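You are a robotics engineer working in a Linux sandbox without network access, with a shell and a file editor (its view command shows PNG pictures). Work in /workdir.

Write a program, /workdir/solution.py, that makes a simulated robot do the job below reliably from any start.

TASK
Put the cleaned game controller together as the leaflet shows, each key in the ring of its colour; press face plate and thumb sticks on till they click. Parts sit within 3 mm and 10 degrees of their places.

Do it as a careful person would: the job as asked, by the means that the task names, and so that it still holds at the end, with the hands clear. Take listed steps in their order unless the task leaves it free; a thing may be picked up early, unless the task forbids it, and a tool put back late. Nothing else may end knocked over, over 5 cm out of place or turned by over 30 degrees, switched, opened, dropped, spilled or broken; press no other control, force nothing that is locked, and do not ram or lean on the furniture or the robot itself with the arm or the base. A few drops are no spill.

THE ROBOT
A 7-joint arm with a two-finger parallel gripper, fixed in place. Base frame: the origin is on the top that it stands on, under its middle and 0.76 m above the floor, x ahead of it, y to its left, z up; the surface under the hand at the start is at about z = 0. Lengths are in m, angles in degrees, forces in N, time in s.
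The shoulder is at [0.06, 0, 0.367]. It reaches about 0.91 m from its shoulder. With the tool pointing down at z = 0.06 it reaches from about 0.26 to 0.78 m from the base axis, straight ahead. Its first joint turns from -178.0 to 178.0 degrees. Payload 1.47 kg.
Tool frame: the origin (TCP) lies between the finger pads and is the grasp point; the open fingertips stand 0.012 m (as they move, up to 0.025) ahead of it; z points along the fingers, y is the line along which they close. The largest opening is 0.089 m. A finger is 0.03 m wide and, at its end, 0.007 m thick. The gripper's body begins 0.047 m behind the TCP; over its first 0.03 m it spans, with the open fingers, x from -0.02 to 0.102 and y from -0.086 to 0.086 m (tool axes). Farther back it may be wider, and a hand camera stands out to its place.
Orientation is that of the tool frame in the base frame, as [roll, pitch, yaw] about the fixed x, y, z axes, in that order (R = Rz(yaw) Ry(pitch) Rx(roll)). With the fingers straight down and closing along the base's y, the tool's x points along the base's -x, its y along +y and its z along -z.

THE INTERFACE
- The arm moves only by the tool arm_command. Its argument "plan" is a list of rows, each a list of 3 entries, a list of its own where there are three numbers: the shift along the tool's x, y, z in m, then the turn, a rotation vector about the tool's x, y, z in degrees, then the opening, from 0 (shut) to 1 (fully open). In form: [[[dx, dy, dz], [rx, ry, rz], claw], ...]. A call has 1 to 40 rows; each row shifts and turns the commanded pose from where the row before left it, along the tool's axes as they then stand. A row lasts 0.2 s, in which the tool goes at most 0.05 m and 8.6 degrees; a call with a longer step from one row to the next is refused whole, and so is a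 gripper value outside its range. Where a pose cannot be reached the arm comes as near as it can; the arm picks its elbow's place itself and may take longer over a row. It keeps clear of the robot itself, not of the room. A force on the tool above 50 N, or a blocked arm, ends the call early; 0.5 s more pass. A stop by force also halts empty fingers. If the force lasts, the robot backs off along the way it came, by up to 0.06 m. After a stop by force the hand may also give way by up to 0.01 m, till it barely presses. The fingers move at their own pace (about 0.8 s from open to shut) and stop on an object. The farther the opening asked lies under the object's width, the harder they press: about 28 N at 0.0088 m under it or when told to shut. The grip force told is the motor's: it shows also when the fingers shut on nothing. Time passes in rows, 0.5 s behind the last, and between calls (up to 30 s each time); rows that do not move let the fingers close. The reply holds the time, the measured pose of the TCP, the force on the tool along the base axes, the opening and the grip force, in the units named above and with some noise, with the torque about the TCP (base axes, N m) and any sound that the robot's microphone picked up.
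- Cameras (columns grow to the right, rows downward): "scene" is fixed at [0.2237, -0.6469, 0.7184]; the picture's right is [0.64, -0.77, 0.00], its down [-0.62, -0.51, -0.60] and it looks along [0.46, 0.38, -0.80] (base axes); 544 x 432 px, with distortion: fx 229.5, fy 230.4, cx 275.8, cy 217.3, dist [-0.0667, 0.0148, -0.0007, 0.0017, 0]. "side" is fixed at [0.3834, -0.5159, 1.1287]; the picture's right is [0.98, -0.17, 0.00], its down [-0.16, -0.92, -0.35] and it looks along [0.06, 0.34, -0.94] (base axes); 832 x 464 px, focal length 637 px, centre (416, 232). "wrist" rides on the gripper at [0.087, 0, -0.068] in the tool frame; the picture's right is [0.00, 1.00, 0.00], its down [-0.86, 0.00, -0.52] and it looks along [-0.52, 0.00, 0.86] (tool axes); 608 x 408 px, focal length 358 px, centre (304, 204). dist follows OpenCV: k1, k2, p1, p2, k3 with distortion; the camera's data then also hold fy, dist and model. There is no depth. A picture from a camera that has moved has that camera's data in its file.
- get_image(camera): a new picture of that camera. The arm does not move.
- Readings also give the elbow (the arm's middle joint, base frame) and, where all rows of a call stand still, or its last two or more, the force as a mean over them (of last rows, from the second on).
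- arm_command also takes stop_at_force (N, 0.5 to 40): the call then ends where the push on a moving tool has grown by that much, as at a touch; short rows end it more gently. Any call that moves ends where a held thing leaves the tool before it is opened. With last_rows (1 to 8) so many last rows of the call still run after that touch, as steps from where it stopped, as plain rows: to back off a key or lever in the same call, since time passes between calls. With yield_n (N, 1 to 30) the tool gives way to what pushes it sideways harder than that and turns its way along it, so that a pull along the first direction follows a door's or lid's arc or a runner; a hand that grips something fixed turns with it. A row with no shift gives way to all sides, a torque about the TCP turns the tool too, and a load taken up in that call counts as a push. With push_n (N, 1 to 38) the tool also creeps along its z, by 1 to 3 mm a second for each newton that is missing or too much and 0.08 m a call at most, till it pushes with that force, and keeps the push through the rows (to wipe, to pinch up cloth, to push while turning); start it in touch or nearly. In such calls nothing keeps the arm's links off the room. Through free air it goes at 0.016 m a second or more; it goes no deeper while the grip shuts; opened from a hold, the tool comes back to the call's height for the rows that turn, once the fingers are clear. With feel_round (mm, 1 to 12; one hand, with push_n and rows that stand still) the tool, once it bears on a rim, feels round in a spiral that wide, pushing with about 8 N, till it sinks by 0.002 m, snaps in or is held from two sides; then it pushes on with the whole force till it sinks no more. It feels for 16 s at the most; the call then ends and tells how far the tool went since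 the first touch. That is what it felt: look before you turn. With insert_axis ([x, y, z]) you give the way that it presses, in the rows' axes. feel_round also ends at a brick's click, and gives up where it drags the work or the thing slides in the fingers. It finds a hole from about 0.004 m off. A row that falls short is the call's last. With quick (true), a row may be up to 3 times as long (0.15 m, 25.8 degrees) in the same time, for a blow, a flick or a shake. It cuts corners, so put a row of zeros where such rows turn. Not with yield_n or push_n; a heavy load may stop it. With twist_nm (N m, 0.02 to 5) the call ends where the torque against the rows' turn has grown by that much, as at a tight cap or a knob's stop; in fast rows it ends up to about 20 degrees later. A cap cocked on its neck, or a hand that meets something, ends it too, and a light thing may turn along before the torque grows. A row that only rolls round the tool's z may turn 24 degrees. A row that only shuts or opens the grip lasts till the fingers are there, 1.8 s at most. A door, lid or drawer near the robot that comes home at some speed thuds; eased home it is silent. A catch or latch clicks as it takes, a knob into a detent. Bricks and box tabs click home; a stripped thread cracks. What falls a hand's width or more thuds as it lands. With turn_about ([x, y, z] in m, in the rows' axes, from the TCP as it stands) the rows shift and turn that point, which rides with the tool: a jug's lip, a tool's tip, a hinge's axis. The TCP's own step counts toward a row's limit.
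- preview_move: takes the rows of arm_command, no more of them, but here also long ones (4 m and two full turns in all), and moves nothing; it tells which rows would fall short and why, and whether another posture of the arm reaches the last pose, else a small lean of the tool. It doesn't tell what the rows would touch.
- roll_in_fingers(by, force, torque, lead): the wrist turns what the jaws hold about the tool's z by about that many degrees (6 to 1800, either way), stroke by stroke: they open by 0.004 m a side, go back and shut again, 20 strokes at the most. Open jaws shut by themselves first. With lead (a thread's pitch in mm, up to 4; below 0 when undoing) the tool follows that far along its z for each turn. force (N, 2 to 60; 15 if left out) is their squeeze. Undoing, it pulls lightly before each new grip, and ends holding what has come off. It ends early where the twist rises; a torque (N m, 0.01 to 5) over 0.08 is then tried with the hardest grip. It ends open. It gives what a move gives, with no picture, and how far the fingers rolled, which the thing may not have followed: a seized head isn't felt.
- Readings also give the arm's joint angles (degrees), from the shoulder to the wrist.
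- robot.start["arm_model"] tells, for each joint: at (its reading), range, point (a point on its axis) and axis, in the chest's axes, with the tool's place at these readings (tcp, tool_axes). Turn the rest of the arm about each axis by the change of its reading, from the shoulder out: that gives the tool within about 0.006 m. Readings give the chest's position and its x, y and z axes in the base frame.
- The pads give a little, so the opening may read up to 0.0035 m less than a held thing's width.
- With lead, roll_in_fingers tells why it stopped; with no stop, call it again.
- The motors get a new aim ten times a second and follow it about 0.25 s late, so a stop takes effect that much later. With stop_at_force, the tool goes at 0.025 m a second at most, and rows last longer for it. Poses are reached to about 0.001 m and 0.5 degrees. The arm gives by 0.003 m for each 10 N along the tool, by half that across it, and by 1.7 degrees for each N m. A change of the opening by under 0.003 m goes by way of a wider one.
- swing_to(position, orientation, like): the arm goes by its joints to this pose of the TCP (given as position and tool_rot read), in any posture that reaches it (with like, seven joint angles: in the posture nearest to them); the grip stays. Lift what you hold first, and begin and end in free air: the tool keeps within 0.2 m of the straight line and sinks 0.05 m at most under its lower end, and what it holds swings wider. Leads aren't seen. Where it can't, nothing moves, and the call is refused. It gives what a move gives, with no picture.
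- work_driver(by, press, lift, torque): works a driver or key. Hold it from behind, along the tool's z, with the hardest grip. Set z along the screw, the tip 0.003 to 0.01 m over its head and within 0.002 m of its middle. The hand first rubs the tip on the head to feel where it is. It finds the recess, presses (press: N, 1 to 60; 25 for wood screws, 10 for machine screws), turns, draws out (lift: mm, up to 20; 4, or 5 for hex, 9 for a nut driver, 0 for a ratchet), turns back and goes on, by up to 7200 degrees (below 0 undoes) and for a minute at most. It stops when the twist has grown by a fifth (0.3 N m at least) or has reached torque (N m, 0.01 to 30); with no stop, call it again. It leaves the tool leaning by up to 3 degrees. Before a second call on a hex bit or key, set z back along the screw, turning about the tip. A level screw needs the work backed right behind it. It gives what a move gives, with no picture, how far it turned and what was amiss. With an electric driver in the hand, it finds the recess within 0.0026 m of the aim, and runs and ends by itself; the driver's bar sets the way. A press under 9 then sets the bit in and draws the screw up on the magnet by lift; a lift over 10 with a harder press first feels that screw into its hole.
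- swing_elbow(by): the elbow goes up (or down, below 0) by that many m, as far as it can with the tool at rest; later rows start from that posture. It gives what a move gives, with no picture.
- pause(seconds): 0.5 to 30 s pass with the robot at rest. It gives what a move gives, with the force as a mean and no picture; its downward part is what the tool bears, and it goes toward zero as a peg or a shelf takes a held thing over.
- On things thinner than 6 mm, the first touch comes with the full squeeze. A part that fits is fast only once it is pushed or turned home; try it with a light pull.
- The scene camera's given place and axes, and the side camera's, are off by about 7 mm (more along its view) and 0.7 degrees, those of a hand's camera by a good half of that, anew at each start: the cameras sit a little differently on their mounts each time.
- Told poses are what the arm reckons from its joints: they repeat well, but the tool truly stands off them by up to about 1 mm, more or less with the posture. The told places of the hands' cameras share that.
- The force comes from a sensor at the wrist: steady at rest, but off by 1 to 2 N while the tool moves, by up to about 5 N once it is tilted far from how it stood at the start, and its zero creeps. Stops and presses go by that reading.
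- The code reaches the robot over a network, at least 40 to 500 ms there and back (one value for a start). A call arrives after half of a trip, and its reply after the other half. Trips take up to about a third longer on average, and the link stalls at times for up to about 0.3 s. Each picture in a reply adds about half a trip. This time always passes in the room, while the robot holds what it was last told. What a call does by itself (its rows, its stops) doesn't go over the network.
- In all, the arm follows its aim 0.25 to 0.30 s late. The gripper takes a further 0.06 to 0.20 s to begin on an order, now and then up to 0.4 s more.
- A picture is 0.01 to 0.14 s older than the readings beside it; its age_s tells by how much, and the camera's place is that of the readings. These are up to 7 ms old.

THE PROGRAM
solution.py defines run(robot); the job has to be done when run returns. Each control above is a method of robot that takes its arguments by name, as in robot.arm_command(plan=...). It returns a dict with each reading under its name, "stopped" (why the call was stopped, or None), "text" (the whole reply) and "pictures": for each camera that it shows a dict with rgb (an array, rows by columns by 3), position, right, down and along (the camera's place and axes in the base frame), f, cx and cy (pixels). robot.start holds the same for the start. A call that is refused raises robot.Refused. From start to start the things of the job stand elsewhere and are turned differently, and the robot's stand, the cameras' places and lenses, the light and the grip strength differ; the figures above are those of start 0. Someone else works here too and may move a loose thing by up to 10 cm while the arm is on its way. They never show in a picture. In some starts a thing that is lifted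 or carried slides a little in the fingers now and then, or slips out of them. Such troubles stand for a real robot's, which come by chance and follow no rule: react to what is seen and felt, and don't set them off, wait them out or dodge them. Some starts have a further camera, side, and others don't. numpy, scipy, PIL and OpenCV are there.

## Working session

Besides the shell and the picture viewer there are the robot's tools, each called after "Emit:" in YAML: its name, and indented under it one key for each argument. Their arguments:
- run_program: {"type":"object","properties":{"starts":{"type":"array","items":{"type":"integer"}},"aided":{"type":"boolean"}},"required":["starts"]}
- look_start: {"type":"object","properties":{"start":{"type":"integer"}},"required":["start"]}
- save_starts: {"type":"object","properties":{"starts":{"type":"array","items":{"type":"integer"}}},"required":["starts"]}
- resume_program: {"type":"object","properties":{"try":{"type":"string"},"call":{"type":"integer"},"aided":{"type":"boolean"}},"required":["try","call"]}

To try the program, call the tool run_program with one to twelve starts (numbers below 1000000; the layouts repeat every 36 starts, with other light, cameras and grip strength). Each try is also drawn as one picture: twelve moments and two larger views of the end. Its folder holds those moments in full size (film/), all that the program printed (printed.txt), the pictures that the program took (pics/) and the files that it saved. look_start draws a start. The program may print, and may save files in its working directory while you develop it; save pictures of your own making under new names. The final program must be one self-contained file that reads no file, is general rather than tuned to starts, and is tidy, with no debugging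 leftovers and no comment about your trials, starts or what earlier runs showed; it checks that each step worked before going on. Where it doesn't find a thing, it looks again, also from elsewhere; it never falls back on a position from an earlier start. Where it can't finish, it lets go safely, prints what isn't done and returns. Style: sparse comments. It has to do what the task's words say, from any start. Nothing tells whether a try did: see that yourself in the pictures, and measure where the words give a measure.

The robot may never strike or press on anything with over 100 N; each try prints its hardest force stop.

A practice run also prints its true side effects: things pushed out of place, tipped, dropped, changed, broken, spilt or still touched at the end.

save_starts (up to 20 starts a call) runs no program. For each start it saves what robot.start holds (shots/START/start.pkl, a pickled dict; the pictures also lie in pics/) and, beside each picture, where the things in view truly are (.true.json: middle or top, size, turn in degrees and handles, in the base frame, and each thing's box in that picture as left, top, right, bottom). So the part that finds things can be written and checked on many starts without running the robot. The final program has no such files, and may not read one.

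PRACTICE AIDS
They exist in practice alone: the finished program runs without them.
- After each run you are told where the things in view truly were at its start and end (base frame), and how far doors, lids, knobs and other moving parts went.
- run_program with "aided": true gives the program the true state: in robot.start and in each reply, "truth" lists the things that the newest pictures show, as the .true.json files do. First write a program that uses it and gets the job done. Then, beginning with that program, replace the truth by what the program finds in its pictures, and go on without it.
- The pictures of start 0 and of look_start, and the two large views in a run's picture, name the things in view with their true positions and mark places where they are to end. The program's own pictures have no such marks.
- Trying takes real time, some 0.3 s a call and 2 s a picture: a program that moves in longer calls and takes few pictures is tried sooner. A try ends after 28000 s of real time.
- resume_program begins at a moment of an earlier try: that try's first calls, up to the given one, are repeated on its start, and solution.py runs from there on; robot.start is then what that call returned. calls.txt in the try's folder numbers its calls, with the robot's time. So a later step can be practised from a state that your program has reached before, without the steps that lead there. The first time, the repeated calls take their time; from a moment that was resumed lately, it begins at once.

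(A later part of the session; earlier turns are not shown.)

```bash
cd /workdir; cat src/d_parts.py
```

```text
# ---------------------------------------------------------------- the loose parts

OVERTURN = pose(turn=(180, 0, 0))


def lathe(*profile):
    return np.vstack([level(circle(radius), z) for radius, z in profile])


def block(a, b, height):
    return np.vstack([level(rectangle(a - 1.2, b - 1.2), 0), prism(rectangle(a, b), 1.2, height)])


class Kind:
    """A sort of part: convex pieces, with the origin moved to their middle.

    `tint` is its colour as log(red / green) and log(blue / green), `period` the turn after which it looks the same
    (0 if round), and `rests` the ways it can lie, each a roll about its axis and then a tilt, upright first.
    A grip is the pose of the patch between the pads, its half sizes along x and z, and the part's width there.
    """

    def __init__(self, name, pieces, tint, contrast, period, rests, grips, top=None):
        self.name, self.tint, self.contrast, self.period = name, np.array(tint), contrast, period
        self.half = max(p[:, 2].max() for p in pieces) / 2
        self.pieces = [p - self.half * UP for p in pieces]
        self.points = np.vstack(self.pieces)
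        self.radius = norm(self.points).max()
        self.solid = np.vstack([skin(cv2.convexHull(np.float32(p[:, :2]))[:, 0], p[:, 2].min(), p[:, 2].max(), 3)
                                for p in self.pieces])
        self.top = None if top is None else along(level(top, self.half), 1.0)
        self.rests = [self.resting(*rest) for rest in rests]
        self.grips = [(nudged(patch, -self.half * UP), *sizes) for patch, *sizes in grips]
        self.likes = np.array([pose(turn=(0, 0, turn)) for turn in range(0, 360, period or 15)])

    def grounded(self, T):
        """The pose, shifted so that the part stands on the origin's level, over it."""
        return nudged(T, -T[:3, 3] - (self.points @ T[2, :3]).min() * UP)

    def resting(self, roll, tilt):
        return self.grounded(pose(turn=(0, tilt, 0)) @ pose(turn=(0, 0, roll)))

    def headings(self, rest):
        return np.arange(0, 360, 15) if abs(rest[2, 2]) < 0.99 else np.arange(0, self.period or 1, 10)

    def edges(self, T, picture):
        """Points of the outline and of the top's rim, with their normals in the picture."""
        pieces = [apply(T, p) for p in self.pieces]
        hulls = [p[cv2.convexHull(np.float32(picture.project(p)), returnPoints=False)[:, 0]] for p in pieces]
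        spacing = 0.7 * picture.f / norm(T[:3, 3] - picture.eye)
        loops = [along(hull, spacing, picture.project(hull)) for hull in hulls]
        if len(hulls) == 2:
            for k, other in enumerate(picture.project(hull) for hull in hulls[::-1]):
                outward = unit(np.roll(other, -1, 0) - other)[:, ::-1] * (1, -1)
                free = ((picture.project(loops[k][0])[:, None] - other) * outward).sum(2).max(1) > -0.05
                loops[k] = loops[k][0][free], loops[k][1][free]
        if self.top and T[:3, 2] @ (picture.eye - apply(T, self.half * UP)) > 0:
            loops.append((apply(T, self.top[0]), self.top[1] @ T[:3, :3].T))
        points, tangents = (np.vstack(x) for x in zip(*loops))
        return points, picture.normals(points, tangents)

    @staticmethod
    def slope(colours):
        return norm(gaussian_filter1d(colours, 2, axis=1, order=1)) / 0.7

    def off_colour(self, tint):
        """How far colours are from this kind's, which glare may pale."""
        palest = 1 if norm(self.tint) < 0.3 else 0.9 if self.tint[1] > 0 else 0.45
        depth = np.clip(tint @ self.tint / norm(self.tint) ** 2, palest, 1.5)
        return norm(tint - depth[..., None] * self.tint)

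    def righted(self, T, pictures):
        """The pose, turned over if the pictures show that the part is the other way up."""
        return T

    def in_hand(self, held, picture):
        """The pose in the tool's frame as the picture shows it, and whether it is sure enough to go on with."""
        starts = [picture.tool @ nudged(held, (slide, 0, 0)) for slide in (0, 3, -3, 6, -6)]
        seen, share = best_fit(self, starts, [picture], (4, 0.4, 4, 0.1, 2, 0.1), (6, 4, 3, 2, 1.5, 1.5), (),
                               picture.tool[:3, :3])
        if share < 0.4:
            return held, False
        # One view tells little of a slide along its line of sight, so that part of it is left out.
        slid, sight = offset(held, inv(picture.tool) @ seen), unit(held[:3, 3] - CAMERA_MOUNT[:3, 3])
        across = (slid[:3] - (slid[:3] @ sight) * sight) * (1, 0, 1)
        note("in hand", np.r_[across[::2], slid[4], slid[:3] @ sight], share)
        return nudged(held, across, slid[3:]), norm(across) < 1.6 and slid[:3] @ sight < 4 and abs(slid[4]) < 9


class Battery(Kind):
    """The battery, whose top is told from its underside by the print."""

    def righted(self, T, pictures):
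        grid = np.dstack(np.meshgrid(np.arange(-15, 15, 0.5), np.arange(-7, 7, 0.5), self.half))
        for side in (T, T @ OVERTURN):
            faces = [sample(p.rgb[..., 0], p.project(apply(side, grid))) + 8 for p in pictures
                     if side[:3, 2] @ unit(p.eye - side[:3, 3]) > 0.6]
            ink = [np.percentile(1 - f / cv2.morphologyEx(f, cv2.MORPH_CLOSE, np.ones((7, 7))), 96) for f in faces]
            if ink:
                return side if max(ink) > 0.17 else side @ OVERTURN
        return T


class Plate(Kind):
    """The face plate, which is told by its top alone."""

    edges = PLATE_FACE.edges

    @staticmethod
    def slope(colours):
        return Face.slope(colours[..., 2:])

    def in_hand(self, held, picture):
        slides = sorted(itertools.product((0, 4, -4, 8, -8), (0, 4, -4), (0, 6, -6, 12, -12)), key=norm)
        starts = [picture.tool @ nudged(held, (x, 0, z), (0, pitch, 0)) for x, z, pitch in slides]
        seen, share = best_fit(self, starts, [picture], (3, 0.2, 3, 0.15, 5, 0.3), (12, 9, 6, 4, 3, 2, 1.5, 1.5), (),
                               picture.tool[:3, :3])
        note("in hand", offset(held, inv(picture.tool) @ seen), share)
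        return (inv(picture.tool) @ seen, True) if share > 0.6 else (held, False)


KEYS = [Kind(f"{colour} key", [lathe((4.2, 0), (5.4, 1.2), (5.4, 17.4), (3.6, 19.8), (1.0, 20.5))], tint, contrast, 0,
             [(0, 0), (0, 90)], [(pose(9.3 * UP), 0, 8.1, 10.8), (pose(10.25 * UP, (90, 0, 0)), 1, 1, 20.5)])
        for colour, tint, contrast in (("blue", (-0.36, 0.5), 0.28), ("red", (0.86, -0.09), 0.5),
                                       ("yellow", (0.17, -1.07), 0.5), ("green", (-0.64, -0.53), 0.5))]
BATTERY = Battery("battery", [block(17.9, 9.9, 13)], (0.41, -0.84), 0.45, 180, [(0, 0), (90, 90), (0, 90)],
                  [(pose(7.1 * UP, 90 * UP), 9.9, 5.9, 35.8), (pose(7.1 * UP), 17.9, 5.9, 19.8)], rectangle(17.9, 9.9))
MOTOR = Kind("motor", [lathe((6.8, 0), (8, 1.2), (8, 11.8), (6.9, 13))], (-0.03, 0), 0.13, 0, [(0, 0), (0, 90)],
             [(pose(6.5 * UP), 0, 5.3, 16), (pose(6.5 * UP, (90, 0, 0)), 4.8, 4.8, 13)], circle(6.9))
CROSS_KEY = Kind("cross key", [block(13.2, 4.45, 20), block(4.45, 13.2, 20)], (-0.04, 0.1), 0.24, 90,
                 [(0, 0), (0, 90), (45, 90)],
                 [(pose(10.6 * UP), 4.45, 9.4, 26.4), (pose(10.6 * UP, 45 * UP), 6.2, 9.4, 25)], plus(13.2, 4.45))
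STICK = Kind("thumb stick", [lathe((4.55, 0), (4.55, 17)), lathe((9.4, 17), (9.4, 24.2), (8.8, 24.9))], (-0.04, 0.1),
             0.24, 0, [(0, 0), (0, 90), (0, 74.5), (0, 180)], [(pose(20.6 * UP), 0, 3.6, 18.8), (pose(6 * UP), 0, 6, 9.1)])
PLATE = Plate("face plate", [prism(OUTLINE, 0, PLATE_THICK)], (0, 0.01), 0, 360, [(0, 0)],
              [(pose((0, 13.5, 4.5), turn * UP), 12, 4.5, 58.2) for turn in (0, 180)])
PLATE.solid = skin(OUTLINE, -PLATE.half, PLATE.half, 3)
KINDS = [*KEYS, BATTERY, MOTOR, CROSS_KEY, STICK]


class Part:
    def __init__(self, kind, T, share, sure=False):
        self.kind, self.pose, self.share, self.sure = kind, T, share, sure
        self.centre = T[:3, 3]
        self.pieces = [apply(T, p) for p in kind.pieces]


def tint_of(rgb, white):
    logs = np.log(rgb + 8) - np.log(white + 8)
    return logs[..., ::2] - logs[..., 1:2]


def standing_out(picture, bench, covers):
    """How much each pixel differs from the bare rack, mat or bench top; nothing where these are covered."""
    size = picture.f / picture.eye[2]
    smooth = cv2.GaussianBlur(picture.rgb, (0, 0), 0.7 * size)
    rack, mat = (picture.mask([apply(bench, skin(*box, 30))]) for box in ((RACK, 0, RACK_TOP), (MAT, -MAT_TOP, 0)))
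    holes = picture.mask([apply(bench, level(circle(6, c), RACK_TOP)) for c in RACK_HOLES])
    searched = ~picture.fingers & ~picture.mask(covers, 2) & in_the_open(bench, picture.ground(0))
    contrast = np.ones(mat.shape)
    for surface in (rack & ~holes, mat & (holes | ~rack), ~mat):
        if (surface & searched).any():
            alone = np.where((surface & searched)[..., None], smooth, np.median(smooth[surface & searched], 0))
            around = np.float32(cv2.medianBlur(np.uint8(alone), 2 * int(32 * size) + 1))
            shade = np.abs(np.log((smooth[..., 1] + 8) / (around[..., 1] + 8)))
            differs = norm(tint_of(smooth, around)) + 0.3 * shade.clip(0, 0.5)
            contrast = np.where(cv2.dilate(np.uint8(surface), np.ones((5, 5))), np.minimum(contrast, differs), contrast)
    return contrast * searched


def spots(picture, contrast):
    """The middles of the patches that stand out and have edges on several sides."""
    size = picture.f / picture.eye[2]
    contrast = cv2.morphologyEx(np.float32(contrast), cv2.MORPH_OPEN, np.ones((int(4 * size),) * 2))
    contrast = cv2.GaussianBlur(contrast, (0, 0), 3 * size)
    edged = cv2.GaussianBlur(norm(picture.field), (0, 0), 7 * size) - norm(cv2.GaussianBlur(picture.field, (0, 0), 7 * size))
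    peaks = (contrast == cv2.dilate(contrast, np.ones((int(12 * size),) * 2))) & (contrast > 0.06) & (edged > 0.05)
    return np.argwhere(peaks)[:, ::-1]


def doubled(normals):
    return np.c_[normals[:, 0] ** 2 - normals[:, 1] ** 2, 2 * normals.prod(1)]


def guesses(kind, rests, picture, pixel, floor, white):
    """For each rest, the pose near a pixel that best matches the picture's edges and colours."""
    cell = picture.f / norm(picture.on_level(pixel, floor) - picture.eye)
    reach, half = int(10 + 0.5 * kind.radius), int(1.4 * kind.radius)
    steps = np.arange(-half - reach, half + reach + 1) * cell
    patch = sample(cv2.blur(picture.rgb, (int(cell / 2) * 2 + 1,) * 2), np.dstack(np.meshgrid(steps, steps)) + pixel)
    scene = np.float32(np.dstack([edge_field(patch), np.exp(-(kind.off_colour(tint_of(patch, white)) / 0.17) ** 2)]))
    for rest in rests:
        z, best = floor + rest[2, 3], []
        for heading in kind.headings(rest):
            T = nudged(rest, picture.on_level(pixel, z) - rest[:3, 3], (0, 0, heading))
            points, normals = kind.edges(T, picture)
            cells = np.round((picture.project(points) - pixel) / cell + half).astype(np.int32).clip(0, 2 * half)
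            inside = cv2.fillConvexPoly(np.zeros((2 * half + 1,) * 2, np.float32), cv2.convexHull(cells), 1)
            stencil = inside[..., None] * np.float32([0, 0, 0.5]) / inside.sum()
            np.add.at(stencil[..., :2], (cells[:, 1], cells[:, 0]), doubled(normals) / len(cells))
            _, match, _, at = cv2.minMaxLoc(cv2.matchTemplate(scene, stencil, cv2.TM_CCORR))
            middle = picture.on_level(pixel + (np.array(at) - reach) * cell, z)
            best.append((match, kind, rest, nudged(T, middle - T[:3, 3])))
        yield max(best, key=lambda b: b[0])


def support(kind, T, pictures):
    """How well the pictures' edges bear out a part's outline, up to 1."""
    votes = []
    for picture in pictures:
        points, normals = kind.edges(T, picture)
        pixels = picture.project(points)
        seen = picture.shows(pixels)
        if seen.mean() > 0.4:
            votes += list((sample(picture.field, pixels[None, seen])[0] * doubled(normals[seen])).sum(1))
    return np.mean(votes or [0])


def likeness(kind, T, pictures, white):
    """How well the pictures bear out a part's outline and colour, up to 1."""
    insides = [picture.mask([apply(T, 0.9 * p) for p in kind.pieces]) & (picture.contrast > 0) for picture in pictures]
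    colours = np.vstack([picture.rgb[inside] for picture, inside in zip(pictures, insides)])
    if len(colours) < 30 or kind.off_colour(np.median(tint_of(colours, white), 0)) > 0.21:
        return 0.0
    contrast = np.median(np.concatenate([picture.contrast[inside] for picture, inside in zip(pictures, insides)]))
    return support(kind, T, pictures) * min(1, contrast / kind.contrast) ** 2


def footings(kind, rest, T, eye, pictures, bench):
    """Fits a part seen from the eye at T: on each level near it, and leaning from one level to the other."""
    ring = level(circle(15, n=12), 0)
    levels = ground_at(bench, T[:3, 3] + ring)
    doubt = 0.06 * (rest is not kind.rests[0])

    def at(floor):
        return nudged(T, (T[:3, 3] - eye) * (floor + rest[2, 3] - T[2, 3]) / (T[2, 3] - eye[2]))

    for floor in np.unique(levels):
        fitted = fit(kind, at(floor), pictures, (3, 3, 0.4, 0.2, 0.2, 10))[0]
        if ground_at(bench, fitted[:3, 3] + ring / 6).max() == floor:
            yield fitted, doubt
    if np.ptp(levels):
        uphill = unit((levels - levels.mean()) @ ring)
        fitted = fit(kind, nudged(at(levels.min() + 3), turn=16 * np.cross(uphill, UP)), pictures, (3, 3, 2, 6, 6, 10))[0]
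        if abs(lean_of(fitted) - lean_of(rest)) > 6:
            yield fitted, doubt + 0.04


def recognise(pictures, bench, white, covers, wanted=lambda point: True, known=()):
    """The parts that the pictures show, the surest first; those known from before have a head start."""
    found, tried = [], []
    for picture in pictures:
        picture.contrast = standing_out(picture, bench, covers)
    for part in known:
        fitted = fit(part.kind, part.pose, pictures, (3, 3, 0.4, 0.2, 0.2, 10))[0]
        found.append(Part(part.kind, fitted, likeness(part.kind, fitted, pictures, white) + 0.03))
    for picture in pictures:
        smooth = cv2.blur(picture.rgb, (5, 5))
        for pixel in spots(picture, picture.contrast):
            point, tint = picture.on_level(pixel, 14), tint_of(smooth[pixel[1], pixel[0]], white)
            options = [guess for kind in KINDS if wanted(point) and kind.off_colour(tint) < 0.28
                       for guess in guesses(kind, kind.rests, picture, pixel, ground_at(bench, point), white)]
            for match, kind, rest, T in options:
                if match < 0.45 or any(r is rest and norm(offset(U, T)[:3]) < 1.5 for r, U in tried) \
                        or likeness(kind, T, [picture], white) < 0.15:
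                    continue
                tried.append((rest, T))
                found += [Part(kind, fitted, likeness(kind, fitted, pictures, white) - doubt)
                          for fitted, doubt in footings(kind, rest, T, picture.eye, pictures, bench)]
    parts, taken = [], False
    for part in sorted((p for p in found if p.share > 0.25), key=lambda p: -p.share):
        area = np.array([picture.mask(part.pieces) for picture in pictures])
        if (area & taken).sum() < 0.4 * area.sum():
            parts.append(part)
            taken = taken | area
    return parts


def plate_in(picture, bench, white):
    """The face plate in a picture, whether flat on the ground or askew on something, or None."""
    tints = tint_of(cv2.GaussianBlur(picture.rgb, (0, 0), 1), white)
    whiteness = np.float32(np.exp(-(norm(tints) / 0.12) ** 2) * ~picture.fingers)

    def plausible(T):
        face = picture.project(apply(T, PLATE.solid[PLATE.solid[:, 2] == PLATE.half]))
        return (picture.shows(picture.project(PLATE.edges(T, picture)[0])).mean() > 0.6
                and sample(whiteness, face[None])[0, picture.shows(face)].mean() > 0.55)

    def outlines(z):
        tops = find_drawing(picture, PLATE_DRAWING, z, lambda pixels: sample(whiteness, pixels).clip(0.1))
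        return list(filter(plausible, (nudged(T, -PLATE.half * UP) for T in tops)))

    def grounded(T):
        z = ground_at(bench, apply(T, PLATE.points)).max() + PLATE.half
        return nudged(T, picture.on_level(picture.project(T[:3, 3]), z) - T[:3, 3])

    flat = [grounded(T) for T in outlines(MAT_TOP / 2 + PLATE_THICK)]
    T, share = best_fit(PLATE, flat, [picture], (9, 9, 0.5, 0.3, 0.3, 4), (6, 4, 3, 2, 1.5, 1.5))
    if share < 0.85:
        tilted = [T @ pose(turn=(*lean, 0)) for z in (20, 42) for T in outlines(z)[:4]
                  for lean in ((0, 0), (0, 9), (0, -9), (12, 0), (-12, 0))]
        askew = best_fit(PLATE, tilted, [picture], (15, 15, 15, 9, 9, 9), (12, 9, 6, 4, 3, 2, 1.5, 1.5))
        T, share = askew if askew[1] > share + 0.05 else (T, share)
    note("plate", *([apply(inv(bench), T[:3, 3]), lean_of(T), share, plausible(T)] if share else []))
    return Part(PLATE, T, share) if share > 0.55 and plausible(T) else None


def difference(picture, earlier, z):
    """How much each pixel differs from an earlier picture of things at about the height z."""
    aligned = sample(earlier.rgb, earlier.project(picture.ground(z)))
    now, then = (np.log(cv2.GaussianBlur(rgb, (0, 0), 1) + 15) for rgb in (picture.rgb, aligned))
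    seen = ~picture.fingers & ~earlier.fingers
    differs = now - then - np.median((now - then)[seen], 0)
    return np.float32(norm(differs - differs.mean(2, keepdims=True)) + 0.5 * np.abs(differs.mean(2))) * seen


def changes(picture, differs, z):
    """The points at height z where patches of a picture differ, the plainest first."""
    size = picture.f / (picture.eye[2] - z)
    differs = cv2.morphologyEx(differs, cv2.MORPH_OPEN, np.ones((int(3.5 * size),) * 2))
    differs = cv2.GaussianBlur(differs, (0, 0), 4 * size)
    peaks = (differs == cv2.dilate(differs, np.ones((int(24 * size),) * 2))) & (differs > 0.09)
    note("changes", np.sort(differs[peaks])[::-1] * 100)
    return picture.ground(z)[peaks][np.argsort(-differs[peaks])]


def tumbled(kind, pictures, eye, point, white):
    """The likeliest pose of a part that lies anyhow near the line of sight from the eye through the point, or None."""
    rests = [kind.resting(roll, tilt) for tilt in range(0, 181 if kind is STICK or kind in KEYS else 91, 18)
             for roll in np.arange(0, (kind.period if tilt else 0) or 1, 22.5)]
    found = []
    for picture in pictures:
        options = guesses(kind, rests, picture, picture.project(point), point[2] - 6, white)
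        rays = [[nudged(T, step * unit(T[:3, 3] - picture.eye)) for step in range(-16, 17, 2)]
                for *_, T in sorted(options, key=lambda option: -option[0])]
        rays = [[T for T in ray if norm(np.cross(T[:3, 3] - point, unit(point - eye))) < kind.radius + 2] for ray in rays]
        for ray in list(filter(None, rays))[:6]:
            T = fit(kind, max(ray, key=lambda U: support(kind, U, pictures)), pictures, (3, 3, 3, 12, 12, 12))[0]
            found.append(Part(kind, kind.righted(T, pictures), likeness(kind, T, pictures, white), True))
    return max(found, key=lambda part: part.share, default=None)
```

```bash
cd /workdir; cat src/e_holds.py src/f_job.py; cat dev/dbg.py dev/ed.py
```

```text
# ---------------------------------------------------------------- choosing a hold

WIDE_GAP, NARROW_GAP = 10.0, 5.0  # how much wider than the part the fingers open
STRAIGHT_HOLDS = (0, 8, -8, 16, -16), (0, 2, -2, 6, -6, 10.5, -10.5)  # pitches, and places across the pads
ANY_HOLDS = range(-180, 180, 5), tuple(np.arange(-15, 16, 1.5))

# `tool` is the tool's pose in the part's frame and `span` tells how much of the part the pads cover;
# `source` and `goal` are the part's poses at both ends of the carry, turned to suit the hold.
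Plan = collections.namedtuple("Plan", "tool width span source goal cost")


@functools.cache
class Holds:
    """The holds that share a grip and a pitch, and differ by shifts of the tool."""

    def __init__(self, kind, grip, pitch, asides):
        patch, across, high, self.width = kind.grips[grip]
        turn = tool_pose((0, 0, 0), 0, pitch)
        self.tool = patch @ turn @ pose(-tip_reach(self.width) * UP)
        aside, deep = np.array(list(itertools.product(asides, range(-8, 13)))).T[..., None]
        x, z = np.meshgrid(np.linspace(-across, across, 9), np.linspace(-high, high, 33))
        x, _, z = apply(inv(turn), np.c_[x.ravel(), np.zeros(x.size), z.ravel()]).T
        covered = (np.abs(x + aside) < 13.8) & (z < deep - 1.7) & (z > deep - 24)
        spans = sum(share * (np.where(covered, v, -99).max(1) - np.where(covered, v, 99).min(1))
                    for v, share in ((x, 0.25), (z, 1)))
        body = apply(inv(patch @ turn), kind.solid)
        x, _, z = body[np.abs(body[:, 1]) > self.width / 2 + 1.5].T
        usable = (spans > 1.5) & ~((np.abs(x + aside) < 17) & (z < deep + 1.5)).any(1)
        self.shifts, self.spans = np.c_[-aside, 0 * aside, deep][usable], spans[usable]
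        self.doubts = 60 / self.spans + 0.15 * np.abs(aside[usable, 0]) + 0.05 * abs(pitch)


def workable(tool):
    """Whether the hand can work at this tilt and roll."""
    tilt = np.degrees(np.arctan2(tool[..., 2, 0], -tool[..., 2, 2]))
    return (tilt > -37) & (tilt < 67) & (np.abs(tool[..., 2, 1]) < 0.38)


class Carry:
    """The ways to take up a part from its pose and bring it to a goal."""

    def __init__(self, arm, kind, start, holds, room):
        self.arm, self.kind, self.starts, self.room = arm, kind, start @ kind.likes, room
        families = (Holds(kind, grip, pitch, holds[1]) for grip in range(len(kind.grips)) for pitch in holds[0])
        self.families = [f for f in families if len(f.spans) and workable(self.starts @ f.tool).any()]
        self.pickups, self.strains = functools.cache(self.pickups), {}

    def costs(self, holds, T, room, gap, open_to):
        """What it costs to work with each of the holds at the part's pose T, of those that are still open to choice."""
        tool, costs = T @ holds.tool, np.full(len(open_to), np.inf)

        def clearances(rise, gap, which):
            boxes = np.vstack([hand_boxes(holds.width + gap), finger_boxes(holds.width)])
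            return room.clearances(nudged(tool, rise * UP), boxes, holds.shifts[which])

        costs[open_to] = 80 * (-clearances(-1, NARROW_GAP, open_to)).clip(0)
        for failed in room.shunned:
            if norm(offset(failed, tool)[3:]) < 25:
                costs[norm(apply(tool, holds.shifts) - failed[:3, 3]) < 5] = np.inf
        free = costs < 105
        if free.any():
            place = tuple(np.round(np.r_[tool[:3, 3] / 40, tool[:3, 1:3].ravel() * 8]))
            if place not in self.strains:
                self.strains[place] = postures_for(self.arm, tool, room)[1]
            costs[free] += (1.5 * (4 - clearances(4, gap, free)).clip(0) ** 2 + 12 * abs(tool[2, 1])
                            + max(self.strains[place] / 3, self.strains[place] - 15))
        return np.where(free, costs, np.inf)

    def pickups(self, holds):
        """For each of the holds, the least cost of taking the part, and the turn of the part that gives it."""
        starts = self.starts[workable(self.starts @ holds.tool)]
        costs = np.array([self.costs(holds, T, self.room, WIDE_GAP, holds.spans > 0) for T in starts])
        return costs.min(0) + holds.doubts, starts[costs.argmin(0)]

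    def to(self, goals, room):
        """The best plan that ends at one of the goals, each a pose and its cost, or None."""
        ends = np.array([T @ self.kind.likes for T, _ in goals]).reshape(-1, 4, 4)
        extras = np.repeat([cost for _, cost in goals], len(self.kind.likes))
        least, plan = 1000.0, None
        for holds in sorted(self.families, key=lambda holds: holds.doubts.min()):
            suited = workable(ends @ holds.tool)
            for goal, extra in sorted(zip(ends[suited], extras[suited]), key=lambda end: end[1]):
                if holds.doubts.min() + extra > least - 1:
                    break
                costs, sources = self.pickups(holds)
                open_to = costs + extra < least - 1
                if not open_to.any():
                    break
                costs = costs + extra + self.costs(holds, goal, room, NARROW_GAP, open_to)
                k = costs.argmin()
                if costs[k] < least:
                    least = costs[k]
                    plan = Plan(holds.tool @ pose(holds.shifts[k]), holds.width, holds.spans[k], sources[k], goal, least)
        return plan


# ---------------------------------------------------------------- the job

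SURVEY = [(190, 40), (240, -170), (20, -170), (-140, 10)]
WIDER_SURVEY = [(140, 0), (340, -150), (120, -240), (-90, -130), (-230, 40), (-80, 120), (120, 200), (420, -230)]
PLATE_STAGES = [(-182, 0), (60, -170), (200, -170), (180, 7)]
PLATE_SURVEY = [(-70, -110), (-60, 0), (-170, -100), (-290, 0), (-220, 90), (-80, 110), (80, 110),
                (110, -90), (320, -130), (130, -270)]
STAGES = [(0, -68), (130, 0), (170, 0), (0, 85), (80, -160), (180, -160),
          *((x, -94) for x in (-90, -30, 30, 80, 140, 200))]  # at the mat's edge a finger can dip below the part
AIMS = [(0, 0), (0, 0), (1.3, 0), (-1.3, 0), (0, 1.2), (0, -1.2)]
SLIDES = sorted(itertools.product((0, -1.5, 1.5), repeat=3), key=norm)


class Seat:
    """A part's place in the shell, with the heights of its foot where it enters, is let go and is home."""

    def __init__(self, kind, spot, entry, release, home, hidden_to):
        self.kind, self.spot, self.entry, self.release, self.home = kind, spot, entry, release, home
        self.clicks, self.slope = kind in (PLATE, STICK), kind.slope
        self.sunk = hidden_to - home - kind.half

    def at(self, foot):
        return pose((*self.spot, foot + self.kind.half))

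    def edges(self, T, picture):
        """The part's edges that stand clear of the seat."""
        points, normals = self.kind.edges(T, picture)
        showing = apply(inv(T), points)[:, 2] > self.sunk + 2
        return points[showing], normals[showing]

    def has_caught(self, part, shell):
        error = min((offset(shell @ self.at(self.home) @ like, part.pose) for like in self.kind.likes), key=norm)
        return part.kind is self.kind and norm(error[:2]) < 2.5 and norm(error[3:]) < 12 and error[2] < self.entry - self.home - 2

    def is_filled(self, shell, picture, white):
        home = shell @ self.at(self.home)
        seen = fit(self, home, [picture], (1, 1, 0.1, 0.1, 0.1, 2), (3, 2, 1.5, 1.5))[0]
        error = offset(home, seen)
        showing = picture.mask([apply(seen, np.maximum(p, (-np.inf, -np.inf, self.sunk))) for p in self.kind.pieces])
        off_colour = self.kind.off_colour(tint_of(np.median(picture.rgb[showing], 0), white)) if showing.any() else 1
        note("sits", self.kind.name, error[[0, 1, 5]], support(self, seen, [picture]), off_colour)
        return norm(error[:3]) < 1.7 and abs(error[5]) < 7 and support(self, seen, [picture]) > 0.36 and off_colour < 0.25


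def seats_for(ring_tints):
    """The seats in the leaflet's order, each key in the ring of its colour."""
    keys = min(itertools.permutations(KEYS), key=lambda keys: sum(map(Kind.off_colour, keys, ring_tints)))
    return [Seat(BATTERY, BAY, BOARD, 8.0, 4.2, BOARD), *(Seat(MOTOR, well, BOARD, 12.0, 4.3, BOARD) for well in WELLS),
            Seat(CROSS_KEY, CROSS, 17.6, BOARD, BOARD, 17.6),
            *(Seat(key, ring, 17.7, BOARD, BOARD, 17.7) for key, ring in zip(keys, RINGS)),
            Seat(PLATE, (0, 0), 32.5, RIM, RIM, RIM),
            *(Seat(STICK, post, 31.0, 17.4, 17.4, RIM + PLATE_THICK) for post in POSTS)]


class Load:
    """The part in the fingers, with its pose in the tool's frame and where it was taken."""

    def __init__(self, kind, width, held, source):
        self.kind, self.width, self.held, self.source = kind, width, held, source

    def boxes(self):
        points = apply(self.held, self.kind.solid)
        slices = np.round(points[:, 0] / 12)
        return [np.c_[p.min(0), p.max(0)].ravel() for p in (points[slices == k] for k in np.unique(slices))]


class Job:
    def __init__(self, robot):
        self.robot, self.arm = robot, Arm(robot)
        self.mount = CAMERA_MOUNT
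        self.bench = self.shell = self.white = self.overview = self.load = self.lost = None
        self.seats, self.filled, self.done, self.loose, self.failed_grasps = [], [], [], [], []
        self.clicks_before = self.searches = 0

    # ------------------------------------------------------------ getting about

    def seated(self):
        return [Part(seat.kind, self.shell @ seat.at(seat.home), 1.0) for seat in self.filled]

    def closed(self):
        return any(seat.kind is PLATE for seat in self.filled)

    def safe_height(self):
        """The height that clears any loose part, and the posts or the sticks on them."""
        return 57.0 if self.closed() else 39.0

    def room(self, without=None, floor=0.0):
        things = [(apply(self.shell, SHELL_SOLID), 0.3)]
        things += [(apply(p.pose, p.kind.solid), 0.7) for p in self.seated()]
        things += [(apply(p.pose, p.kind.solid), 1.5) for p in self.loose if p is not without]
        return Room(self.bench, things, floor, self.failed_grasps)

    def load_boxes(self):
        return self.load.boxes() if self.load else []

    def above(self, tool, margin=None):
        """The tool raised till the hand and its load are at the height for travel, where the load has room to sag."""
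        margin = margin or 10 + (0.13 * self.load.kind.radius if self.load else 0)
        boxes = np.vstack([hand_boxes(self.arm.opening), *self.load_boxes()])
        return nudged(tool, max(0, self.safe_height() + margin - apply(tool, corners(boxes))[:, 2].min()) * UP)

    def rise(self, margin=None):
        tool, high = self.arm.tool, self.above(self.arm.tool, margin)
        if high[2, 3] > tool[2, 3]:
            low = nudged(tool, min(14, high[2, 3] - tool[2, 3]) * UP)
            self.arm.follow(line(tool, low, 4) + line(low, high, 12))

    def lift(self):
        """Raises the load, by way of a step aside if something overhangs it."""
        room, high, boxes = self.room(floor=self.safe_height()), self.above(self.arm.tool), self.load.boxes()

        def gap(shift):
            return min(7, room.clearance(nudged(high, shift), self.arm.opening, boxes))

        if gap(0) < 2:
            shifts = [way * toward(angle) for way in (0, 15, 30, 45, 60) for angle in range(0, 360, 45)]
            self.rise(margin=4)
            self.arm.straight(nudged(self.arm.tool, max(shifts, key=gap)), 5, stop_at_force=4)
        self.rise()

    def travel(self, goal):
        room = self.room(floor=self.safe_height())
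        for posture, wide in itertools.product(postures_for(self.arm, goal, room)[0][:12:4], (False, True)):
            path = route(self.arm, posture, room, self.load_boxes(), wide)
            try:
                for joints in path or ():
                    self.arm.swing(joints)
            except self.robot.Refused as refusal:
                note("refused", self.arm.joints, joints, wide, refusal)
                continue
            if path:
                return
            note("no route", self.arm.joints, posture, wide)
        raise NoWay("no clear way for the hand")

    def easiest(self, options, room):
        """Of the (cost, pose) options, cheapest first, the pose that is best once the posture counts too."""
        least, best = np.inf, None
        for cost, T in options:
            if cost >= least:
                break
            postures, strain = postures_for(self.arm, T, room)
            for joints in postures[:1]:
                cost += 3 * max(0, strain - 10) + 0.05 * abs(joints[6] - self.arm.joints[6])
                least, best = (cost, T) if cost < least else (least, best)
        if best is None:
            raise NoWay("no free pose for the hand")
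        return best

    # ------------------------------------------------------------ looking

    def picture(self):
        data = self.robot.get_image(camera="wrist")["pictures"]["wrist"]
        return Picture(data, self.arm.tool, self.arm.opening, self.mount)

    def look(self, target, distance, heading=None, tilt=OVERHEAD, unlike=()):
        """Takes a picture of the target from the free pose nearest to the wished one, and unlike other pictures."""
        room = self.room(floor=self.safe_height())
        wish = heading_of(self.arm.tool) if heading is None else heading

        options = []
        for turn, lean in itertools.product(range(-180, 180, 20), (0, 15, 30, 45, -15)):
            tool = tool_pose((0, 0, 0), wish + turn, max(tilt - lean, -25))
            camera = tool @ self.mount
            for extra, aside in itertools.product((0, 40, 90), (0, 0.3, -0.3)):
                eye = target - camera[:3, :3] @ (aside, 0, 1) * (distance + extra)
                alike = max([0] + [0.4 - norm(unit(eye - target) - unit(p.eye - target)) for p in unlike])
                cost = abs(turn) * (0.2 if heading is None else 2) + 2 * abs(lean) + extra + 300 * abs(aside)
                options.append((cost + 2000 * alike, tool, eye))

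        def free_options():
            for cost, tool, eye in sorted(options, key=lambda option: option[0]):
                T = nudged(tool, eye - apply(tool, self.mount[:3, 3]))
                if (room.large.query(np.linspace(eye, target, 12)[:-2])[0].min() > 14
                        and min(room.clearance(T, FULL_OPEN), room.clearance(T, 15) + 5) > 10):
                    yield cost, T

        self.travel(self.easiest(free_options(), room))
        if self.arm.asked < FULL_OPEN:
            self.arm.grip(FULL_OPEN)
        return self.picture()

    def find_bench(self):
        pictures = list(self.robot.start["pictures"].values())
        for last_joint in (None, 0, 120, -120):
            if last_joint is not None:
                self.arm.swing(np.r_[self.arm.joints[:6], last_joint])
                pictures += self.robot.get_image(camera="wrist")["pictures"].values()
            mat, match = find_mat(pictures)
            if match > 0.2:
                self.bench = self.shell = mat @ pose((0, -6, 0))
< truncated lines 290-498 >
...kind, goal, 1.0, True))
        self.let_go()

    def restage(self, part):
        """Stands a part up at a free place, or else lays it there so that it can be stood up later."""
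        kind, room, stages = part.kind, self.room(part), self.stages(part.kind)
        carry = Carry(self.arm, kind, part.pose, ANY_HOLDS, room)
        upright = [(stage @ kind.rests[0], cost) for stage, cost in stages]
        plan = carry.to(upright, room)
        least = plan.cost if plan else np.inf
        sides = [rest for rest in kind.rests if 45 < lean_of(rest) < 135 and lean_of(part.pose) > 45]
        for tries, (turn, (stage, cost)) in enumerate(itertools.product((-90, 180, -135, -45, 135, 0, 90), stages[:3])):
            if not sides or least < 120 + 20 * tries:
                break
            between = stage @ pose(turn=turn * UP) @ sides[0]
            onward = [goal for goal in upright if norm(offset(goal[0], between)[:3]) > 45]
            first = carry.to([(between, cost)], room)
            second = first and Carry(self.arm, kind, between, ANY_HOLDS, room).to(onward, room)
            if second and first.cost + second.cost < least:
                least, plan = first.cost + second.cost, first
        anyhow = [(stage @ pose(turn=turn * UP) @ kind.grounded(inv(self.bench) @ part.pose), cost)
                  for stage, cost in stages[:3] for turn in range(0, 360, 180 if kind is PLATE else 45)]
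        if least > 200:
            plan = min(filter(None, (plan, carry.to(anyhow, room))), key=lambda plan: plan.cost, default=None)
        if plan:
            note("restage", kind.name, lean_of(part.pose), lean_of(plan.goal), inv(plan.tool)[:3, 3], plan.span,
                 apply(inv(self.bench), plan.goal[:3, 3]), plan.cost, least)
            self.pick(part, plan)
            self.set_down(plan.goal)
        self.failed_grasps = []
        return plan is not None

    def insert(self, seat, local):
        """Lowers the load into its seat; where it lands on the edge, circles a little, then looks and aims anew."""
        arm, load = self.arm, self.load
        gripped = load.held
        inside = max(seat.entry - 3.5, seat.release + 0.5) if seat.kind is not PLATE else seat.entry - 8

        def foot():
            return apply(inv(self.shell) @ arm.tool @ load.held, -load.kind.half * UP)[2]

        self.travel(self.above(self.shell @ local @ inv(load.held)))
        for aim in AIMS:
            picture = self.picture()
            load.held, sure = load.kind.in_hand(gripped, picture)
            if not sure:
                raise Trouble(f"the {load.kind.name} has slid in the fingers")
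            if not self.follow_shell(picture) and load.kind is not PLATE:
                raise Trouble("the shell is no longer in its jig")
            tool = self.shell @ local @ inv(load.held) @ pose((*aim, 0))
            arm.straight(nudged(tool, (seat.entry + 4 - seat.release) * UP), 5, stop_at_force=5)
            arm.straight(nudged(tool, -3 * UP), 1, stop_at_force=4)
            note("down", offset(tool, arm.tool)[:2] @ tool[:2, :2], foot(), inside)
            for radius in (0.7, 1.2):
                if foot() > inside:
                    middle = nudged(tool, (arm.tool[2, 3] - tool[2, 3]) * UP)
                    arm.push(4, [nudged(middle, radius * toward(a)) for a in range(0, 361, 45)] + [middle] * 3)
                    note("circled", offset(tool, arm.tool)[:2] @ tool[:2, :2], foot())
            entered = foot() <= inside
            if entered and seat.clicks and not self.clicked():
                with contextlib.suppress(Trouble):
                    self.press_home((7, 11, 15))
                entered = foot() < seat.home + 5.5
            if entered or self.clicked():
                return
            self.rise()
        raise Trouble(f"the {load.kind.name} does not go into its place")

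    def clicked(self):
        return self.arm.clicks > self.clicks_before

    def press_home(self, forces):
        """Pushes down ever harder till something clicks."""
        clicks = self.arm.clicks
        for force in forces:
            self.arm.push(force, [self.arm.tool] * 10)
            note("push", force, self.arm.tool[2, 3], self.arm.reply.get("heard"), self.arm.reply["contact_force"])
            if self.arm.clicks > clicks:
                break

    def touch(self, top, room, shift=(0, 0, 0)):
        """Sets the shut fingertips on a point, so that they also have room to go on by the shift."""
        poses = [tool_pose(top, heading) @ pose((aside, 0, -tip_reach(0) - 2))
                 for heading in range(0, 360, 15) for aside in (0, 8, -8)]
        gaps = [min(room.clearance(T, 0), room.clearance(nudged(T, shift), 0), 3) for T in poses]
        tool = self.easiest(sorted(((-20 * gap + norm((T[:3, 3] - top)[:2]), T) for gap, T in zip(gaps, poses) if gap > 0),
                                   key=lambda option: option[0]), room)
        self.arm.grip(0)
        if self.arm.opening > 3:
            raise Trouble("something is between the fingers")
        self.travel(self.above(nudged(tool, 12 * UP)))
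        self.arm.straight(nudged(tool, -5 * UP), 1.5, stop_at_force=4)

    def press(self, seat, forces):
        """Presses on the seat's part with shut fingers."""
        spot = (0, 25) if seat.kind is PLATE else seat.spot
        self.touch(apply(self.shell, (*spot, seat.home + 2 * seat.kind.half)), self.room())
        self.press_home(forces)
        self.rise()

    def drag(self, part):
        """Slides a part that no hold fits, under the shut fingertips, to the freest place near it."""
        room, body = self.room(part), apply(part.pose, part.kind.solid)
        top = body[body[:, 2] > body[:, 2].max() - 1].mean(0)
        obstacles = cKDTree(room.points.T[room.points[2] > body[:, 2].min() + 2])

        def crowding(shift):
            gaps = [obstacles.query(body + k * shift)[0] for k in (0.25, 0.5, 0.75, 1)]
            return np.mean(1 / (gaps[-1] + 2)) + np.mean(np.array(gaps) < 1.3)

        shifts = sorted((way * toward(angle) for way in (9, 16, 24) for angle in range(0, 360, 15)), key=crowding)
        for shift in shifts[:20]:
            with contextlib.suppress(NoWay):
                self.touch(top, room, shift)
                note("drag", apply(inv(self.bench), top), shift @ self.bench[:3, :3], crowding(shift), crowding(0 * shift))
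                self.arm.push(3, line(self.arm.tool, nudged(self.arm.tool, shift), 1.5))
                return self.rise()

    def recover(self):
        """Gets the hand up and empty; a load goes to a free place, or else back where it was taken."""
        load = self.load
        if not load or self.arm.opening < load.width - 4:
            self.load, self.lost = None, load.kind if load else self.lost
            return self.let_go()
        self.rise()
        room = self.room()
        for stage, _ in self.stages(load.kind):
            tools = [stage @ load.kind.rests[0] @ like @ inv(load.held) for like in load.kind.likes]
            free = [(0, T) for T in tools if workable(T) and room.clearance(nudged(T, 2 * UP), load.width + NARROW_GAP) > 1.5]
            with contextlib.suppress(NoWay):
                return self.set_down(self.easiest(free, room) @ load.held)
        self.set_down(load.source)

    def clear_shell(self):
        """Takes a lost part off the shell, unless it has dropped into a seat of its own."""
        self.loose = [p for p in self.loose if p.kind is not self.lost or norm(p.centre - self.shell[:3, 3]) > 120]
        part = self.find_fallen(self.lost)
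        if part:
            seats = [s for s in self.seats if s not in self.filled and s.has_caught(part, self.shell)]
            self.filled += seats
            self.loose += [] if seats else [part]
            if not seats and not self.restage(part):
                self.drag(part)
                raise Trouble(f"the fingers cannot get at the {part.kind.name} on the shell")
        self.lost = None

    def fetch(self, seat):
        """Takes up a part for the seat, after moving it or its neighbours if need be; gives its pose in the shell."""
        kind = seat.kind
        for moved in range(5):
            part = self.locate(kind)
            note("found", kind.name, apply(inv(self.bench), part.centre), lean_of(part.pose), part.share)
            carry = Carry(self.arm, kind, part.pose, STRAIGHT_HOLDS, self.room(part))
            plan = lean_of(part.pose) < 3 and carry.to([(self.shell @ seat.at(seat.release), 0)], self.room())
            if plan and (plan.cost < 70 or moved):
                note("hold", inv(plan.tool)[:3, 3], lean_of(plan.tool) - 180, plan.width, plan.span, plan.cost)
                self.pick(part, plan)
                return inv(self.shell) @ plan.goal
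            neighbours = [p for p in self.loose if p is not part and norm(p.centre - part.centre) < kind.radius + 45]
            if not self.restage(part) and not any(self.restage(p) for p in neighbours) and not plan:
                self.drag(part)
                break
        raise Trouble(f"the fingers cannot get at the {kind.name}")

    def fill(self, seat):
        def silent():
            return seat.clicks and seat not in self.done and not self.clicked()

        if self.lost:
            self.clear_shell()
        if seat not in self.filled:
            if seat.kind is PLATE:
                self.review(self.seats[:-3])
            local, self.clicks_before = self.fetch(seat), self.arm.clicks
            self.insert(seat, local)
            self.filled.append(seat)
            self.let_go()
        if silent():
            self.press(seat, (15, 20, 25))
        if not self.sits(seat):
            self.press(seat, (18 if seat.clicks else 8,))
            if not self.sits(seat):
                self.filled.remove(seat)
                self.lost = seat.kind
                self.done = [other for other in self.done if other is not seat]
                raise Trouble(f"the {seat.kind.name} is not in its place")
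        if silent():
            print(f"The {seat.kind.name} looks home, but no click was heard.")
        self.done.append(seat)

    def review(self, seats):
        """Looks over the seats again and sees to any that is in doubt."""
        picture = self.look(apply(self.shell, RIM * UP), 210, tilt=10)
        self.follow_shell(picture)
        for seat in [seat for seat in seats if not seat.is_filled(self.shell, picture, self.white)]:
            self.persist(self.fill, seat)

    def persist(self, step, *details):
        """Does a step, and again after any trouble."""
        for attempt in range(8):
            try:
                if attempt:
                    self.recover()
                return step(*details)
            except (Trouble, self.robot.Refused) as trouble:
                note("TROUBLE", trouble)
                reason = trouble
        raise GivenUp(reason)

    def prepare(self):
        self.find_bench()
        self.find_shell()
        self.calibrate()
        self.overview = self.look_over_shell()
        self.find_plate()
        for spot in SURVEY[::-1]:
            self.survey(spot)

    def assemble(self):
        self.persist(self.prepare)
        for seat in self.seats:
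            self.persist(self.fill, seat)
        self.persist(self.review, self.seats[-3:])
        self.persist(self.look_over_shell)

    def give_up(self, reason):
        with contextlib.suppress(Trouble, self.robot.Refused):
            self.recover()
        with contextlib.suppress(Trouble, self.robot.Refused):
            self.let_go()
        missing = [seat.kind.name for seat in self.seats if seat not in self.done]
        print(f"Stopped: {reason}. Not in place: {', '.join(missing) or 'nothing' if self.seats else 'all parts'}.")


def run(robot):
    job = Job(robot)
    try:
        job.assemble()
    except GivenUp as reason:
        job.give_up(reason)


# ================= development harness
import pickle,time,traceback
_J=[]; LOG=[]; SEATS=seats_for([k.tint for k in KEYS])
def note(*a):
    f=lambda x: np.array2string(np.asarray(x,float),precision=1,suppress_small=True,floatmode='fixed').replace('  ',' ') if isinstance(x,(np.ndarray,list)) else '%.2f'%x if isinstance(x,float) else str(x)
    line_=' '.join(map(f,a)); open('notes.txt','a').write('%4.0f p%d %s\n'%(_J[0].arm.reply['time'],len(LOG)-1,line_))
    if a[0]=='TROUBLE': print(line_[8:70])
_run,_init,_pic,_fill=run,Job.__init__,Job.picture,Job.fill
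def _i(self,robot): _init(self,robot); _J.append(self)
def _state(j):
    ks=KINDS+[PLATE]
    return dict(mount=j.mount,shell=j.shell,bench=j.bench,white=j.white,filled=[j.seats.index(s) for s in j.filled],loose=[(ks.index(p.kind),p.pose,p.share,p.sure) for p in j.loose],
      load=j.load and (ks.index(j.load.kind),j.load.width,j.load.held,j.load.source),time=j.arm.reply['time'],asked=j.arm.asked)
def _restore(j,s):
    ks=KINDS+[PLATE]; j.mount,j.shell,j.bench,j.white=s['mount'],s['shell'],s['bench'],s['white']; j.seats=SEATS; j.filled=[SEATS[i] for i in s['filled']]; j.done=list(j.filled); j.loose=[]
    for k,T,sh,sure in s['loose']: j.loose.append(Part(ks[k],T,sh)); j.loose[-1].sure=sure
    j.load=s['load'] and Load(ks[s['load'][0]],*(s['load'][1:]+(None,))[:3])
def _p(self):
    rep=self.robot.get_image(camera='wrist'); data=rep['pictures']['wrist']
    if 'heard' in rep['text']: note('image reply',rep['text'][:200])
    LOG.append(dict(png=cv2.imencode('.png',np.uint8(data['rgb']))[1],data={k:v for k,v in data.items() if k!='rgb'},tool=self.arm.tool,opening=self.arm.opening,joints=self.arm.joints,state=_state(self),truth=rep.get('truth')))
    return Picture(data,self.arm.tool,self.arm.opening,self.mount)
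Job.__init__,Job.picture=_i,_p
_read=Arm.read
def _r(self,reply):
    _read(self,reply)
    if _J and 'contact_force' in reply:
        j=_J[0]; B=inv(j.bench) if j.bench is not None else np.eye(4)
        open('moves.txt','a').write('%6.1f %s t%.0f w%.1f F%s %s %s q%s\n'%(reply['time'],np.round(apply(B,self.tool[:3,3]),1),np.degrees(np.arctan2(self.tool[2,0],-self.tool[2,2])),self.opening,np.round(B[:3,:3]@reply['contact_force'],1),reply.get('heard') or '',(reply.get('stopped') or '')[:50],self.joints.tolist()))
    return reply
Arm.read=_r
def run(robot):
    t=time.process_time()
    try: _run(robot)
    except Exception: print(traceback.format_exc()[-900:])
    finally:
        j=_J[0]; print('filled',len(j.filled),'clicks',j.arm.clicks,'cpu',round(time.process_time()-t))
        pickle.dump(LOG,open('log.pkl','wb'))
def sub(f,a,b):
    f='/workdir/'+f; s=open(f).read(); assert s.count(a)==1,(f,a,s.count(a)); open(f,'w').write(s.replace(a,b))
def cut(f,a,b,new):
    f='/workdir/'+f; s=open(f).read(); i=s.index(a); k=s.index(b,i) if b else len(s); open(f,'w').write(s[:i]+new+s[k:])
A,B,C,P,H,J,D='src/a_core.py','src/b_vision.py','src/c_things.py','src/d_parts.py','src/e_holds.py','src/f_job.py','dev/dbg.py'
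```

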